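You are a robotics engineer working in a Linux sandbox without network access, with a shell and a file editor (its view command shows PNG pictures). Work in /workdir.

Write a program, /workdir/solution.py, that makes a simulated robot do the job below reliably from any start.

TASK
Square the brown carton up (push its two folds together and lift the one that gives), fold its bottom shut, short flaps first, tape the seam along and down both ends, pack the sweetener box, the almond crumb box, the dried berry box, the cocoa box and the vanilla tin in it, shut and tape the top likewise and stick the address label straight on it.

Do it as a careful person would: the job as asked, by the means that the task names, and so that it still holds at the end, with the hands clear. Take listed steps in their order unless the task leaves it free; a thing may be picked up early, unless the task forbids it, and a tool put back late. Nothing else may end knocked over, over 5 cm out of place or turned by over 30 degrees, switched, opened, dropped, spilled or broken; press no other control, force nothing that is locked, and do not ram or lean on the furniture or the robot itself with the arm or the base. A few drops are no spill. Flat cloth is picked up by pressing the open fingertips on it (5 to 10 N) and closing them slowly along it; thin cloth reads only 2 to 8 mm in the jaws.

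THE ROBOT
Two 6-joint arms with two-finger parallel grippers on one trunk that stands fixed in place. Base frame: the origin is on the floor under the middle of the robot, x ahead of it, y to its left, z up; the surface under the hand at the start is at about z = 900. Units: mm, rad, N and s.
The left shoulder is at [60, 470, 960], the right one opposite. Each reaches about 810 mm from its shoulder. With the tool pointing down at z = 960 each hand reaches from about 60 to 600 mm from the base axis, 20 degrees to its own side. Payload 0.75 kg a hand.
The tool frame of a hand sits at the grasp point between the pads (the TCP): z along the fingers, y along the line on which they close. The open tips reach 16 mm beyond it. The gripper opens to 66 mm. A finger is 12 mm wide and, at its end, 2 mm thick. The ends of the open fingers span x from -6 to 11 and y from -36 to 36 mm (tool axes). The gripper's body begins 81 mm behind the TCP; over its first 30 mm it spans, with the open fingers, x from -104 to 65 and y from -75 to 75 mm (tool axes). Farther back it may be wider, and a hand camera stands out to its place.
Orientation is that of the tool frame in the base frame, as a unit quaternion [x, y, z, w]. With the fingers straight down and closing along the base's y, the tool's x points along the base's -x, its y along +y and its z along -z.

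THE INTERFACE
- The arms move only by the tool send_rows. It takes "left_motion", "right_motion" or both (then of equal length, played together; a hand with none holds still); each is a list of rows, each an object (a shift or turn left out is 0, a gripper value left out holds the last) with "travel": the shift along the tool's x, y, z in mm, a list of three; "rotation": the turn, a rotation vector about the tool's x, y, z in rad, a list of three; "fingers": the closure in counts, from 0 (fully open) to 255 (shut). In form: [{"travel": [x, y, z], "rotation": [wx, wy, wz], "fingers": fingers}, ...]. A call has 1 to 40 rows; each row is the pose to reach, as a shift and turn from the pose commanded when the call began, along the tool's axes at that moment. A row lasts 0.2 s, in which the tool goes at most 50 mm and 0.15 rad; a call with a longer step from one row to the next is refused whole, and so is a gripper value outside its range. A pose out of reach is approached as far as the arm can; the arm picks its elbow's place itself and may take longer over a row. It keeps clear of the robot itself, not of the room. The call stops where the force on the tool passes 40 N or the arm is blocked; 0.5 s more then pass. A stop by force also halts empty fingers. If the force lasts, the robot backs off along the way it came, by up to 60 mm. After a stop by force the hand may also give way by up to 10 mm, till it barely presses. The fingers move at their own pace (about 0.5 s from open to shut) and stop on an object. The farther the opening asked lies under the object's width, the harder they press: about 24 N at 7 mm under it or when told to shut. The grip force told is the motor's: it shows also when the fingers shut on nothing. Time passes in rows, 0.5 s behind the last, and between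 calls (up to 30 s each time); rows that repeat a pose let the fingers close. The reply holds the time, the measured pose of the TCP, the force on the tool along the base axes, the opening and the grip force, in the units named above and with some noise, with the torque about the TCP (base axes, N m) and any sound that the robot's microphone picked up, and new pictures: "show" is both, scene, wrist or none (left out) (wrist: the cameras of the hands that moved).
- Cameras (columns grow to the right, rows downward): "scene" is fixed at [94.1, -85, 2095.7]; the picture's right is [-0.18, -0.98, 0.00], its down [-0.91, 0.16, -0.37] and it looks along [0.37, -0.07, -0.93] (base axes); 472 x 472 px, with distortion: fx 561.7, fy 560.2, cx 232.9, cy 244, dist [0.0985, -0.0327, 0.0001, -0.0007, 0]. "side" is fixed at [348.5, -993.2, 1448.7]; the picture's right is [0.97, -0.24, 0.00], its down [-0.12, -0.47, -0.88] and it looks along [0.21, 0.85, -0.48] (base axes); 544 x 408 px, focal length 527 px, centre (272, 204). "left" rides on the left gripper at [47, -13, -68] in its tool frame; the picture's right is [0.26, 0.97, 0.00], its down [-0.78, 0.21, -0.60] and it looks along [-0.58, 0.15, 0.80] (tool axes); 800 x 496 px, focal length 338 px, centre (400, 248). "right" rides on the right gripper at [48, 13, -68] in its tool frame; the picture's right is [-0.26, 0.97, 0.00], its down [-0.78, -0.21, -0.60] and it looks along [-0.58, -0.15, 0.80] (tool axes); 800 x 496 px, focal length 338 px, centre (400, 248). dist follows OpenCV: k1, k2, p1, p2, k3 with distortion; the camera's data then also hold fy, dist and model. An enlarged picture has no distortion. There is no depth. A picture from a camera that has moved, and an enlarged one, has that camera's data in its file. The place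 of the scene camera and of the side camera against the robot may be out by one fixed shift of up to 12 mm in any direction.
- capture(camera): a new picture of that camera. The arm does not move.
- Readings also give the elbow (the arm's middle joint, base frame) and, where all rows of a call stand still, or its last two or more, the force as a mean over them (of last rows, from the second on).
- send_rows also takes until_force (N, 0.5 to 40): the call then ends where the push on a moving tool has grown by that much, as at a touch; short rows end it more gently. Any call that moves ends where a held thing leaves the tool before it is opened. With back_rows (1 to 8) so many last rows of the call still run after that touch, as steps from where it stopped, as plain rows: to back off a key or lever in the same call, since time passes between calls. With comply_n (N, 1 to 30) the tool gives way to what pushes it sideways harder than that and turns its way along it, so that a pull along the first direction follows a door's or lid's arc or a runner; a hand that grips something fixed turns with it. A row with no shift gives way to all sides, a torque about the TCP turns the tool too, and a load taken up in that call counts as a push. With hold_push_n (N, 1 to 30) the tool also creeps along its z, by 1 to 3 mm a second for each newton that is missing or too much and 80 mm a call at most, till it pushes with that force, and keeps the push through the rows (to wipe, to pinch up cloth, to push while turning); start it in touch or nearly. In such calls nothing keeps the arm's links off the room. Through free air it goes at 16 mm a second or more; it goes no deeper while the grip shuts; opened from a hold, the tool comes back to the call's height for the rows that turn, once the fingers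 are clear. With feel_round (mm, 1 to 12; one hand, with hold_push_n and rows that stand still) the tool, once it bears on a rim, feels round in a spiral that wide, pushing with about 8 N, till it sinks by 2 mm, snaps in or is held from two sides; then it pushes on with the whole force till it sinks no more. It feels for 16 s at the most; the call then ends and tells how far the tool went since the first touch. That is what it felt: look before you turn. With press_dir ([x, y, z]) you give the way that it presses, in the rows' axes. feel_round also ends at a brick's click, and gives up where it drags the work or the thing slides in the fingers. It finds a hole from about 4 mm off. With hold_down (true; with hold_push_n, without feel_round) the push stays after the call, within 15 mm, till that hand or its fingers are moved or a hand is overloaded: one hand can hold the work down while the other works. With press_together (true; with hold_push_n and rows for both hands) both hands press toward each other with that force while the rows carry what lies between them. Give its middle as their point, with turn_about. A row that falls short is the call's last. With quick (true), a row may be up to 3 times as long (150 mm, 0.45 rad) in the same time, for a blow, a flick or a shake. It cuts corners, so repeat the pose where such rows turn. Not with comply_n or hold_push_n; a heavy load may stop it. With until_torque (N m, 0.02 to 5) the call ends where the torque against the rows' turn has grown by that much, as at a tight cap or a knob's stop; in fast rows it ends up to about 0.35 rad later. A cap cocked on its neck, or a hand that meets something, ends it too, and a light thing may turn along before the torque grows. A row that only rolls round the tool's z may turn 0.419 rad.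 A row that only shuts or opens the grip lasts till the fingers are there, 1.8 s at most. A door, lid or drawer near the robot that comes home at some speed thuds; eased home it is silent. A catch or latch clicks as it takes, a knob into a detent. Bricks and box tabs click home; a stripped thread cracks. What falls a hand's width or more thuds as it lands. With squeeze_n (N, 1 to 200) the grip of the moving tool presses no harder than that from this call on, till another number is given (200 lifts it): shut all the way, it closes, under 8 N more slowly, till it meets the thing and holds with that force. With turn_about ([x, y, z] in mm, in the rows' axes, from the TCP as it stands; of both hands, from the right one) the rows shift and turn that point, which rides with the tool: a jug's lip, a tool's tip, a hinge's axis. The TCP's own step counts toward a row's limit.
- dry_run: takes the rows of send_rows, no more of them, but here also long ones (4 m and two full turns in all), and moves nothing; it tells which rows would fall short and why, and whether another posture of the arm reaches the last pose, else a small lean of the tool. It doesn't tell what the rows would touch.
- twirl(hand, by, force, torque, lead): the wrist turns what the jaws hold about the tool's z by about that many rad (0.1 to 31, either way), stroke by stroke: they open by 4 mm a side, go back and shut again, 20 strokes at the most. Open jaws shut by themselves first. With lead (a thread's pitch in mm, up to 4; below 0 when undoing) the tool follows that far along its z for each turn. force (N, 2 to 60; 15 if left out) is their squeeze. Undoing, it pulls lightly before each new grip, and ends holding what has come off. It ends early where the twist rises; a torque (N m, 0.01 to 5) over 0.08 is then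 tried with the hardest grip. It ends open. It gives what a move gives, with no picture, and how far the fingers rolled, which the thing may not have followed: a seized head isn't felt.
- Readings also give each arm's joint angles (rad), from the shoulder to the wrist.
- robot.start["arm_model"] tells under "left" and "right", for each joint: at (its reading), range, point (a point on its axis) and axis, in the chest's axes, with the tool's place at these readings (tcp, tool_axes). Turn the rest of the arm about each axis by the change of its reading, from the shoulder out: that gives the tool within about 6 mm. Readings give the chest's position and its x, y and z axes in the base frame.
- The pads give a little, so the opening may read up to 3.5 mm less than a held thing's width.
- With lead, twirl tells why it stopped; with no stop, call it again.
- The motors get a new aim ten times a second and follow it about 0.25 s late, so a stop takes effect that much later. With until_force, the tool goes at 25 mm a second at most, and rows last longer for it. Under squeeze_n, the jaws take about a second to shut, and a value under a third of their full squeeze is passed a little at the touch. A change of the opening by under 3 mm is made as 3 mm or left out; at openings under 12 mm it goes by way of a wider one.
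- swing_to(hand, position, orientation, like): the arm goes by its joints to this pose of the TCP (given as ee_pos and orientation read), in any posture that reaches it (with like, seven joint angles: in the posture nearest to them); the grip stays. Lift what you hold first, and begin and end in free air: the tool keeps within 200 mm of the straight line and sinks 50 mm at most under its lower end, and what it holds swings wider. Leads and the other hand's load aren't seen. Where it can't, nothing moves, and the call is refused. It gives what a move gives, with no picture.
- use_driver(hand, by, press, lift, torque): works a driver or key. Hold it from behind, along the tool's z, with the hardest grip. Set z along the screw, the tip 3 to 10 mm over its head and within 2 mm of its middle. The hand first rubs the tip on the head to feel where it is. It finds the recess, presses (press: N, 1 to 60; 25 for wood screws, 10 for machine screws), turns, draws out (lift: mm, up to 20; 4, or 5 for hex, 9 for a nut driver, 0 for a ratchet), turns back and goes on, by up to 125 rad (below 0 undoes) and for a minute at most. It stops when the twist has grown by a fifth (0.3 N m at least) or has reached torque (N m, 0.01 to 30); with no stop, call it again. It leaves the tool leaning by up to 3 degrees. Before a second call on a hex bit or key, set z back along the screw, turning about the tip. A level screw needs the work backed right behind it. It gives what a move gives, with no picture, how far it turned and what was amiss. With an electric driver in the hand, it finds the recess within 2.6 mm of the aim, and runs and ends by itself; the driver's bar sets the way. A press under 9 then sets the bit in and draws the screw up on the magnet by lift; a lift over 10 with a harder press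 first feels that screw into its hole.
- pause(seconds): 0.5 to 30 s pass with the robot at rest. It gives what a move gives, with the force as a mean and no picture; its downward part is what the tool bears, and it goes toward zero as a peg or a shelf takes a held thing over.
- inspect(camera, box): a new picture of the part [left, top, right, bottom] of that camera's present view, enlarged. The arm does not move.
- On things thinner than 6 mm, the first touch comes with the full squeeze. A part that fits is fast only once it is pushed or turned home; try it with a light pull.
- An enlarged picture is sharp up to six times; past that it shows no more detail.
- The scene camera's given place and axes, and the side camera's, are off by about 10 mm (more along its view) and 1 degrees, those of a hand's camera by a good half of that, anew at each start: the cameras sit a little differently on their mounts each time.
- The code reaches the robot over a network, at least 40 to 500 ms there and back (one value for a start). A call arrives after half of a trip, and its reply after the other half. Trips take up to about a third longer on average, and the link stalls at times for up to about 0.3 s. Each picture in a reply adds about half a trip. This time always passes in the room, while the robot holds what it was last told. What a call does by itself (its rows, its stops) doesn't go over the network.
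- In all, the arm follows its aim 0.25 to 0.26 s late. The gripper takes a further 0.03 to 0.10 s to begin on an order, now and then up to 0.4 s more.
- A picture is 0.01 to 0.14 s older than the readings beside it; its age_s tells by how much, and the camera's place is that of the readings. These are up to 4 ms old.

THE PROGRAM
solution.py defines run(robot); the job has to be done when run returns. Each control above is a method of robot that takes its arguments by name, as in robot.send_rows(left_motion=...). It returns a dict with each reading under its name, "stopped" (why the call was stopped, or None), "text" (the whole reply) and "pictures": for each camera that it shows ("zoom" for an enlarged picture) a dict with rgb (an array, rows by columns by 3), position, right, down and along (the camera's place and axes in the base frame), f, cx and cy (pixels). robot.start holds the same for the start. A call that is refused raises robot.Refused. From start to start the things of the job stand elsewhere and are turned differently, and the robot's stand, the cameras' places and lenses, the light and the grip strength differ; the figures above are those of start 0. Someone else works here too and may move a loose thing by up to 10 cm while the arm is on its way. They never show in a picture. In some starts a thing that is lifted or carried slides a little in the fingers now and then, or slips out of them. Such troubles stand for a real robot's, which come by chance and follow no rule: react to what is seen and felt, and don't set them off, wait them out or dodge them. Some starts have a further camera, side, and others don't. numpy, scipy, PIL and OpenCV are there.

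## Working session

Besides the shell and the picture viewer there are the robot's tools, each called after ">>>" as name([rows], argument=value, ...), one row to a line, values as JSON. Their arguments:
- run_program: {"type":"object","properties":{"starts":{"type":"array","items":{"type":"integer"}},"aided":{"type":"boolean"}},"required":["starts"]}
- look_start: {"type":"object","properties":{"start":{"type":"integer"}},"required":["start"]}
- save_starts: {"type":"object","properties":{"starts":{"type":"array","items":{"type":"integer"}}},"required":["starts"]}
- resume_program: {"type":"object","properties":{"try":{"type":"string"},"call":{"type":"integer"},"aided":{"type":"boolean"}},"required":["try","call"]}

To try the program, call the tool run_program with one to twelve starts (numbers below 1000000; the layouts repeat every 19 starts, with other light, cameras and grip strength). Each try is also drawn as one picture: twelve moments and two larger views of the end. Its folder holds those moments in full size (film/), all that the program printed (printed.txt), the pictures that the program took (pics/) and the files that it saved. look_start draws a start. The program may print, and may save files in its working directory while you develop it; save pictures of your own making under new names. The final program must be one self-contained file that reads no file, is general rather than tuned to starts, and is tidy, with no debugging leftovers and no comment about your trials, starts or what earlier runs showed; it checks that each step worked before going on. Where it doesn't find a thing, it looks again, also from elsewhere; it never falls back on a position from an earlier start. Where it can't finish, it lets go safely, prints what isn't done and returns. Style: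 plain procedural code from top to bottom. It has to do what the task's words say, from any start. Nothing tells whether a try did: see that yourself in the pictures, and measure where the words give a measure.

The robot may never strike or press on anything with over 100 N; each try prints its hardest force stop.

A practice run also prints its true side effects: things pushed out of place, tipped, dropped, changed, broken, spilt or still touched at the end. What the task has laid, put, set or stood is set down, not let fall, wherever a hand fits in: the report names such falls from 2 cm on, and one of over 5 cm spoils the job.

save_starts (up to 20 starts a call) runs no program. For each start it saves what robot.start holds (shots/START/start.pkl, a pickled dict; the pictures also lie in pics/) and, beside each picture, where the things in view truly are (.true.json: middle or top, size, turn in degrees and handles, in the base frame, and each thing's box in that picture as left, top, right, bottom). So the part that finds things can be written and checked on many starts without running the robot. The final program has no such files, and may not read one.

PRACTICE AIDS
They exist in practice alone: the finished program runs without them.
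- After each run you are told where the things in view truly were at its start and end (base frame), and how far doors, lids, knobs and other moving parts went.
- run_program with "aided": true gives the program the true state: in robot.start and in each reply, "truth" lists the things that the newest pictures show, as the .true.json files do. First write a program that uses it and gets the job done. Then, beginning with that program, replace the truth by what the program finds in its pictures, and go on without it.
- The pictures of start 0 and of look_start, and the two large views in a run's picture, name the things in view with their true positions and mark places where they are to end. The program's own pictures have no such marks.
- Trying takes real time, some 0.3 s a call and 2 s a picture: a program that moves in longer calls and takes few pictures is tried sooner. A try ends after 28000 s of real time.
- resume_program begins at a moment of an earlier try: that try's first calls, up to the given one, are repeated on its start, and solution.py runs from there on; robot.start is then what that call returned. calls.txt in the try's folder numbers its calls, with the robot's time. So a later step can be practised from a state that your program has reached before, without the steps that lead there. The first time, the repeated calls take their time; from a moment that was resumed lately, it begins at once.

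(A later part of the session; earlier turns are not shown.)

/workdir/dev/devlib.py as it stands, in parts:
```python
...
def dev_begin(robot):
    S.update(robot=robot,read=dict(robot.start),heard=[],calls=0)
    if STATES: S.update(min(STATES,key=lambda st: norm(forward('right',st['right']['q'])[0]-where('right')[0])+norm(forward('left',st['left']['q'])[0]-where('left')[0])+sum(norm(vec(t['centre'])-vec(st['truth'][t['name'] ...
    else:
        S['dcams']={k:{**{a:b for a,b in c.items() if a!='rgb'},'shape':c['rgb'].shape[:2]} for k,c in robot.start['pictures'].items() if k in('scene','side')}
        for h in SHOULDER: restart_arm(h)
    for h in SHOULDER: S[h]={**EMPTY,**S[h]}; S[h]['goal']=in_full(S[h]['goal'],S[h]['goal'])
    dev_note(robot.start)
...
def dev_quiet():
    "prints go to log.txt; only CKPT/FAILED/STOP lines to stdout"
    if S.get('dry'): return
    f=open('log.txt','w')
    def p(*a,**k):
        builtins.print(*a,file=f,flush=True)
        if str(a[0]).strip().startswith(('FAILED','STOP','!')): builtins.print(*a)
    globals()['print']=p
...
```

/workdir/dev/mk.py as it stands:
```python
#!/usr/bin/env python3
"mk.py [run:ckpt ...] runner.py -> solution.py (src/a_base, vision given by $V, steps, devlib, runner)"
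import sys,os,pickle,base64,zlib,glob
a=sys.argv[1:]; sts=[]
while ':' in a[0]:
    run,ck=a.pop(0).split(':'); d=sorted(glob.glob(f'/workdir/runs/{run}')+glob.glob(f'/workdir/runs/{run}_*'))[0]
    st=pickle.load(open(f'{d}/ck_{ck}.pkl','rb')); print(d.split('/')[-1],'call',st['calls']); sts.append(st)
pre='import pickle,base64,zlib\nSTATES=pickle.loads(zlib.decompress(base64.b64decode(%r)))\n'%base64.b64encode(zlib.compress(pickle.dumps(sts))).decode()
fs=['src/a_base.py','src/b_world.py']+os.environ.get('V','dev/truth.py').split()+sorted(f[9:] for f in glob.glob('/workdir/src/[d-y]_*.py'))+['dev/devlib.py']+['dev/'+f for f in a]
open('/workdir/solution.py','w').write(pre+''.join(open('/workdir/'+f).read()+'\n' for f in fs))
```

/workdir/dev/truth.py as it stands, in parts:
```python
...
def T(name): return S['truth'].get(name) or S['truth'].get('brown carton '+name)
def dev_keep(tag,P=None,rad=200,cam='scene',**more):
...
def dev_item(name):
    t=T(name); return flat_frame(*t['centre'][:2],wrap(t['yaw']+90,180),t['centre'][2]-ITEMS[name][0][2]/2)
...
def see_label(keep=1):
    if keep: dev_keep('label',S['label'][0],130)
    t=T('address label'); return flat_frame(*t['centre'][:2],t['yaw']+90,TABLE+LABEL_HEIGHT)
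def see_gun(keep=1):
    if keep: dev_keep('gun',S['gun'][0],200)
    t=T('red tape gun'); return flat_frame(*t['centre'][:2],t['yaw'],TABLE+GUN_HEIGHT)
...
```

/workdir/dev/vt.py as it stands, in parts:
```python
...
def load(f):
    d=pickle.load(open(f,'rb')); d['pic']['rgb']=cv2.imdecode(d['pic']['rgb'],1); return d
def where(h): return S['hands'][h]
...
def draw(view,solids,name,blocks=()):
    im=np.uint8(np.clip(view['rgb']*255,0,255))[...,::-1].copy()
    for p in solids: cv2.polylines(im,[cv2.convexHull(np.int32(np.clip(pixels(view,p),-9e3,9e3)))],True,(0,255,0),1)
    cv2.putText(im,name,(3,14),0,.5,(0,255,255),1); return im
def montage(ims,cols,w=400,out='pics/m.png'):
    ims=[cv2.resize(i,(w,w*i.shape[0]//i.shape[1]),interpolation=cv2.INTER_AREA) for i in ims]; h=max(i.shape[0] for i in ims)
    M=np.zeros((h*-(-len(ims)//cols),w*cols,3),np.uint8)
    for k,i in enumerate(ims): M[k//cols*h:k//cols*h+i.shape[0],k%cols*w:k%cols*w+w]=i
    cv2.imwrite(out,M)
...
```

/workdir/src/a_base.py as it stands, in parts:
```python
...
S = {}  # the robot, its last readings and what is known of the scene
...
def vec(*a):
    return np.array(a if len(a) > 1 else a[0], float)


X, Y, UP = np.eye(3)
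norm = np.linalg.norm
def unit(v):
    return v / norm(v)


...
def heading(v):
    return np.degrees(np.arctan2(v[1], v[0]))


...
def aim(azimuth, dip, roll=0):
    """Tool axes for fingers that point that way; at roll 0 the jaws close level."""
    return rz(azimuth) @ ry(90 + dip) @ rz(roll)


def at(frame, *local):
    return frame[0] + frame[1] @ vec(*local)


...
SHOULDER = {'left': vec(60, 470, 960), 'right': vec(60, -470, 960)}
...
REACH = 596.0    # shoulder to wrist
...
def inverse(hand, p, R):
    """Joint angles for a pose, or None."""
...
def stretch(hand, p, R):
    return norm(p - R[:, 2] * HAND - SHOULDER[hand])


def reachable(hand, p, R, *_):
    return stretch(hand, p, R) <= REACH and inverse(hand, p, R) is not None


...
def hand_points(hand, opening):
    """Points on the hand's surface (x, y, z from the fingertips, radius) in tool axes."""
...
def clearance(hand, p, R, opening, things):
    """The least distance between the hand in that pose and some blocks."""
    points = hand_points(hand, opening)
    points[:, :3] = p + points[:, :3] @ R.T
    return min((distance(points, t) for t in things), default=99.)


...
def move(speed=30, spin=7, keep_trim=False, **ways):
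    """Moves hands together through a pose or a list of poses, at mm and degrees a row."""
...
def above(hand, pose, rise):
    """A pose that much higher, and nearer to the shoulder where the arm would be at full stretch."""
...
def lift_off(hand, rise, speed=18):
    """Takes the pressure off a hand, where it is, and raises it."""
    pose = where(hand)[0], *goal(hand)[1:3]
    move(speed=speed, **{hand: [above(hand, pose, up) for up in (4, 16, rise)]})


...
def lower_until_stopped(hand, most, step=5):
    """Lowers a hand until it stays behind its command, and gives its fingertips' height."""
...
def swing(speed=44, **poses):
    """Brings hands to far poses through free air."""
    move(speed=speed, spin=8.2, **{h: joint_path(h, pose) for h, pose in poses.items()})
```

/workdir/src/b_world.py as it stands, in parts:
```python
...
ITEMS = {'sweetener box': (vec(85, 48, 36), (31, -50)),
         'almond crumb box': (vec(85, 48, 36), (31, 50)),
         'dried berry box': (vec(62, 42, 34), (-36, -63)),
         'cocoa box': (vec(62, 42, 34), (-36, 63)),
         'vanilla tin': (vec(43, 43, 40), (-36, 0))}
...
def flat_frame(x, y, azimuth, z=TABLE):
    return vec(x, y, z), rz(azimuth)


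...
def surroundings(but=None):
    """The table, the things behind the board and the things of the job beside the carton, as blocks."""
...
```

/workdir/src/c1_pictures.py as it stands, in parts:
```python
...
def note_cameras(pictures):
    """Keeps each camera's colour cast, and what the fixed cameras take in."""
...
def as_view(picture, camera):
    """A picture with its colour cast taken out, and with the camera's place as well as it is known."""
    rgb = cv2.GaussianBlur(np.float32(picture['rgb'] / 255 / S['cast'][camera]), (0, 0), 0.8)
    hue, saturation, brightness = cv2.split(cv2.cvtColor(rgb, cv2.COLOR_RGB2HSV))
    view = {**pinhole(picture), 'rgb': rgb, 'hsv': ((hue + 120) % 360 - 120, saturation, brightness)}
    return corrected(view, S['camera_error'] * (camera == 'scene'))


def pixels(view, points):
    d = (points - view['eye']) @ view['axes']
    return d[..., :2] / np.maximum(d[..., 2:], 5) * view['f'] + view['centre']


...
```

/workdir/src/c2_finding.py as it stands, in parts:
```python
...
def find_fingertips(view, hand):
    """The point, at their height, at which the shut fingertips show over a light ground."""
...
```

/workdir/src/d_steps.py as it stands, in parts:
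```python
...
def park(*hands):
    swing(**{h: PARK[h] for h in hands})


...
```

```bash
cd /workdir && cat > dev/vt3.py <<'E'
exec(open('/workdir/dev/vt.py').read())
CAM=pickle.load(open('dev/cam_true.pkl','rb')); ims=[]
for run in ('runs/065_start6','runs/080_start25','runs/080_start29'):
    a=load(run+'/v_002_all.pkl'); note_cameras({'scene':a['pic']}); S['camera_error']=CAM[run[9:]]
    fs=sorted(glob.glob(run+'/v_*_tip.pkl'))
    for f in (fs[1],fs[2],fs[3],fs[-2],fs[-1]):
        d=load(f); S['hands']=d['hands']; v=as_view(d['pic'],'scene'); h=d['hand']; q=find_fingertips(v,h); p,R=where(h)
        P=p+hand_points(h,0)[:,:3]@R.T; im=draw(v,[P[:72],P[72:116]],f[9:])
        if q is not None: cv2.circle(im,tuple(np.int32(pixels(v,q))),4,(0,0,255),-1)
        ims.append(im)
montage(ims,5,320)
E
python3 dev/vt3.py; python3 -c "
import pickle
for s in (6,10):
    st=pickle.load(open(f'/workdir/shots/{s}/start.pkl','rb')); print(s,st['arm_model']['right'], [(k,v) for k,v in st.items() if 'chest' in k])"
```

```text
6 {'at': [-0.00401, -0.33283, 0.0, 1.5893, 0.00122, 1.90223, -0.00576], 'range': [[-3.05433, 3.05433], [-1.81514, 1.22173], [0.0, 0.0], [0.03491, 3.10669], [-3.05433, 3.05433], [-1.8326, 2.19911], [-3.05433, 3.05433]], 'point': [[60.0, -470.0, -48.1], [60.0, -470.0, 0.0], [60.0, -470.0, 0.0], [18.3, -469.8, 303.0], [208.5, -470.6, 364.8], [303.6, -471.0, 395.8], [301.8, -470.9, 291.0]], 'axis': [[0.0, 0.0, 1.0], [0.0041, 1.0, 0.0], [0.0, 0.0, 0.0], [0.0041, 1.0, 0.0], [0.951, -0.0039, 0.3092], [0.0037, 1.0, 0.0011], [-0.0171, 0.0012, -0.9999]], 'slides': [False, False, False, False, False, False, False], 'tcp': [300.2, -470.8, 196.0], 'tool_axes': [[-0.9999, -0.0012, 0.0163], [-0.0012, 1.0, 0.0012], [-0.0163, 0.0012, -0.9999]]} [('chest position', [-0.0,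 0.2, 960.0]), ('chest axes', [[1.0, 0.0, 0.0], [0.0, 1.0, 0.0], [0.0, 0.0, 1.0]])]
10 {'at': [1.05837, 0.36006, 0.0, 0.86272, 0.0, 1.94238, 1.05051], 'range': [[-3.05433, 3.05433], [-1.81514, 1.22173], [0.0, 0.0], [0.03491, 3.10669], [-3.05433, 3.05433], [-1.8326, 2.19911], [-3.05433, 3.05433]], 'point': [[60.0, -470.0, -48.1], [60.0, -470.0, 0.0], [60.0, -470.0, 0.0], [139.1, -329.3, 259.8], [231.3, -165.5, 328.0], [277.4, -83.5, 362.1], [276.2, -85.7, 257.4]], 'axis': [[0.0, 0.0, 1.0], [-0.8716, 0.4903, 0.0], [0.0, 0.0, 0.0], [-0.8716, 0.4903, 0.0], [0.4609, 0.8193, 0.3411], [-0.8716, 0.4903, -0.0001], [-0.0115, -0.0205, -0.9997]], 'slides': [False, False, False, False, False, False, False], 'tcp': [275.2, -87.6, 162.4], 'tool_axes': [[-0.9999, -0.007, 0.0108], [-0.0072, 0.9998, -0.0204], [-0.0107, -0.0205, -0.9997]]} [('chest position', [-0.1, -0.1, 960.1]), ('chest axes', [[1.0, 0.0, 0.0], [0.0, 1.0, 0.0], [0.0, 0.0, 1.0]])]
```

View /workdir/pics/m.png

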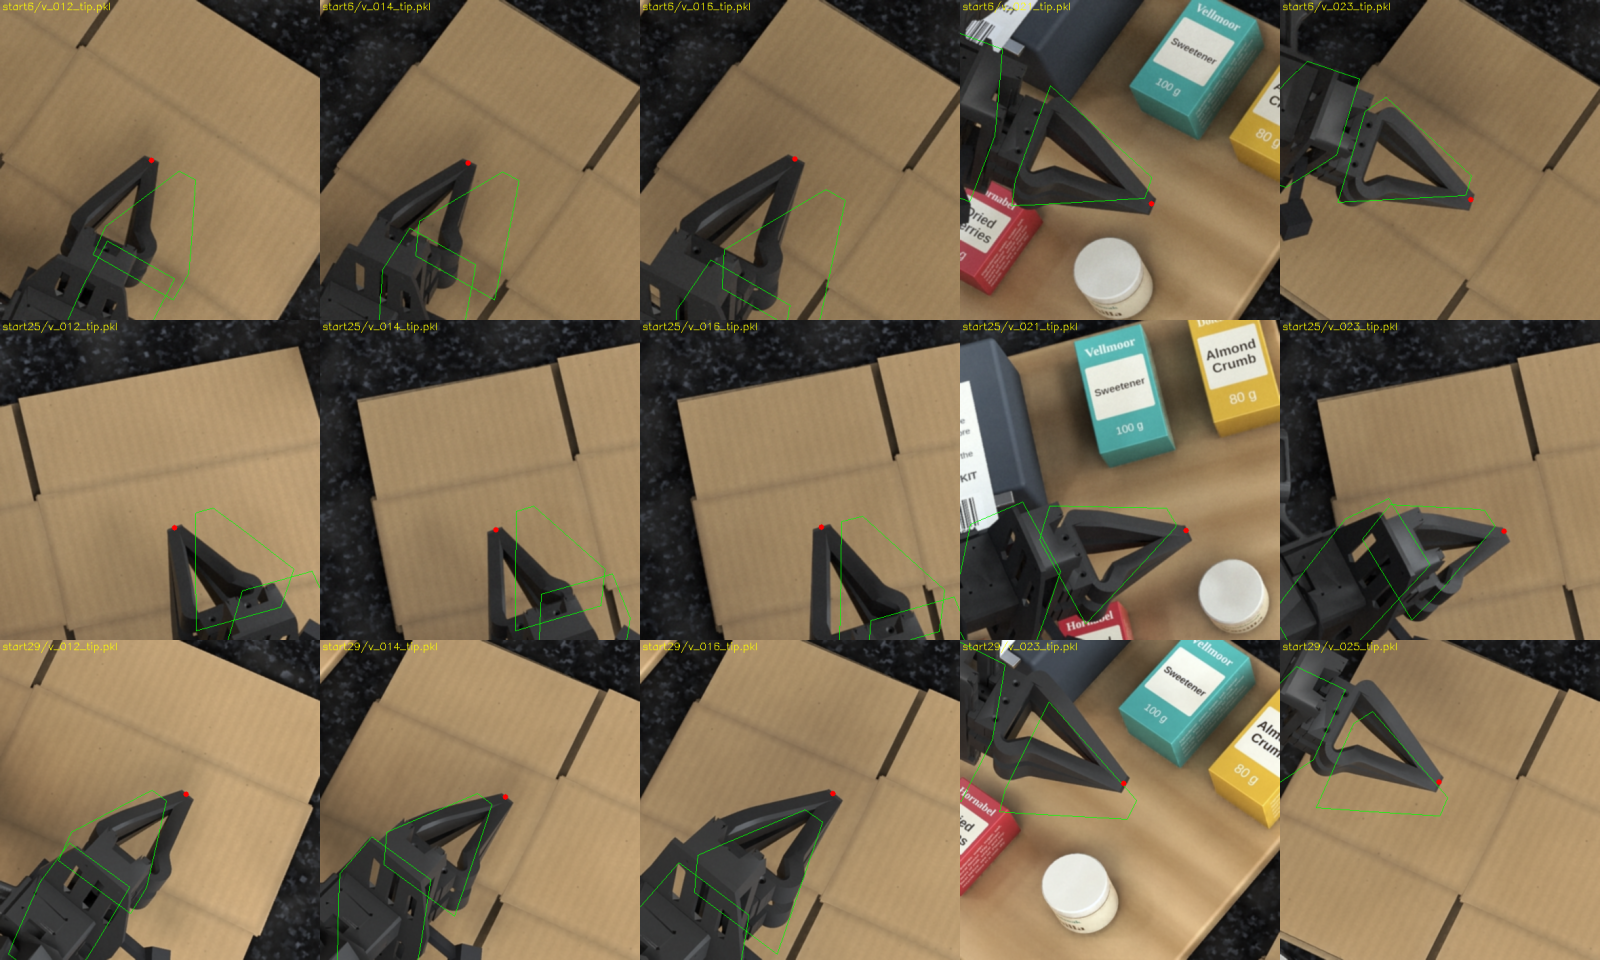

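```bash
cd /workdir && grep -H " table " runs/0{63,64,65,80}_*/log.txt | awk '{print $1,$2,$3}' | sed 's/log.txt.[0-9]*//' | tr '\n' ' '; echo; cat > dev/k2.py <<'E'
def run(robot):
    dev_begin(robot); dev_quiet(); park('left','right')
    if not T('red tape gun') and not S.get('dry'): S['truth']['red tape gun']={'centre':[T('sweetener box')['centre'][0]-92,T('sweetener box')['centre'][1]-646,929],'yaw':0}
    for n in ITEMS: S[n]=dev_item(n)
    s=S['sweetener box']; S['board']=(at(s,-90,45,-14),s[1]); S['edge']=330 if s[0][0]>590 else 280; S['label']=see_label(0); S['gun']=see_gun(0)
    t=T('brown carton'); f=flat_frame(*t['centre'][:2],t['yaw']+90); cam=vec(S['dcams']['scene']['position'])
    dev_keep('all'); dev_keep('board',at(S['board'],0,0,40),230); dev_keep('gun',S['gun'][0],200); dev_keep('flat',at(f,0,-72,0),270)
    spots=[at(f,-40,30,8),at(f,50,0,8),at(f,-30,-170,8),at(S['board'],0,-45,14),at(S['board'],-10,-110,14)]; g=np.random.default_rng(1)
    for h in('right','left'):
        c=[]
        for _ in range(4000):
            k=g.integers(5); p=spots[k]+(cam-spots[k])*g.uniform(130,330)/(cam-spots[k])[2]
            R=aim(heading(p-SHOULDER[h])+g.uniform(-75,75),g.uniform(5,55),g.choice([-90,90,-90,90,0,-45,45])); q=inverse(h,p,R)
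            if q is None or stretch(h,p,R)>REACH-15 or stretch(h,p,R)<230 or q[4]<.3 or abs(q[3])>2.2 or abs(q[5])>2.7 or abs(R[:,2]@unit(cam-p))>.66: continue
            if clearance(h,p,R,0,surroundings())>50: c.append((q,p,R,k))
        ch=[c[0]]
        while len(ch)<14: ch.append(max(c,key=lambda a:min(norm((a[0]-b[0])*(2.5,2,2,1,1.3,.3)) for b in ch)))
        while ch:
            a=min(ch,key=lambda a:np.abs(a[0]-S[h]['q']).max()); ch=[b for b in ch if b is not a]
            swing(**{h:(a[1],a[2],0)}); dev_keep('tip',spots[a[3]],120,hand=h,q=S['read'][h+'_joint angles'])
        park(h); out=[]
        for P in ([at(S['board'],-5,-55,14),at(f,0,0,7),at(f,-30,-170,7)] if h=='right' else [at(S['board'],-5,-55,14),at(f,-30,60,7)]):
            for dip,az in((80,0),(45,-30),(45,30)):
                R=aim(heading(P-SHOULDER[h])+az,dip)
                if not(reachable(h,P,R) and reachable(h,P+60*UP,R)) or clearance(h,P+22*UP,R,0,surroundings()[3:])<18: continue
                swing(**{h:above(h,(P,R,0),150)}); move(**{h:(P+16*UP,R)}); lower_until_stopped(h,45,5)
                out.append((S['read'].get(h+'_joint angles'),where(h),P)); print(h,P,dip,az,'%.1f'%(where(h)[0][2]-P[2])); lift_off(h,150,30)
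        park(h); pickle.dump(out,open(f'touch_{h}.pkl','wb'))
E
python3 dev/mk.py k2.py && python3 dev/dry.py 0 6 7 8 10 14 1 4 | cut -c1-250
```

```text
runs/063_start0/ table -2.3 runs/063_start1/ table 4.3 runs/063_start10/ table 1.7 runs/063_start6/ table -2.3 runs/064_start0/ table -2.6 runs/064_start1/ table 4.3 runs/064_start10/ table 1.7 runs/064_start15/ table -4.4 runs/064_start6/ table -4.0 runs/065_start0/ table -3.6 runs/065_start10/ table 2.4 runs/065_start15/ table -4.1 runs/065_start6/ table -4.3 runs/065_start7/ table -2.6 runs/080_start19/ table -2.5 runs/080_start25/ table -3.0 runs/080_start26/ table -2.3 runs/080_start27/ table 9.3 runs/080_start29/ table 1.8 runs/080_start33/ table -2.2 
0 65 calls 216s ok run/rtable=1 run/rgun=-2 lift_off/rgun=2
6 79 calls 244s ok run/rtable=1 run/ltable=1 run/lboard=-3 lift_off/lboard=1
7 65 calls 213s ok run/rtable=1 run/rgun=-2 lift_off/rgun=2
8 62 calls 207s ok run/rtable=1 run/ldried=9 run/lvanil=-9
10 80 calls 255s ok run/rtable=1 run/ltable=1 run/lboard=-3 run/lvanil=-4 lift_off/lboard=1
14 68 calls 222s ok run/rtable=-6 run/rgun=-2 lift_off/rgun=2 run/lboard=-3 lift_off/lboard=1
1 66 calls 215s ok run/rtable=1
4 64 calls 209s ok run/rtable=1
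```

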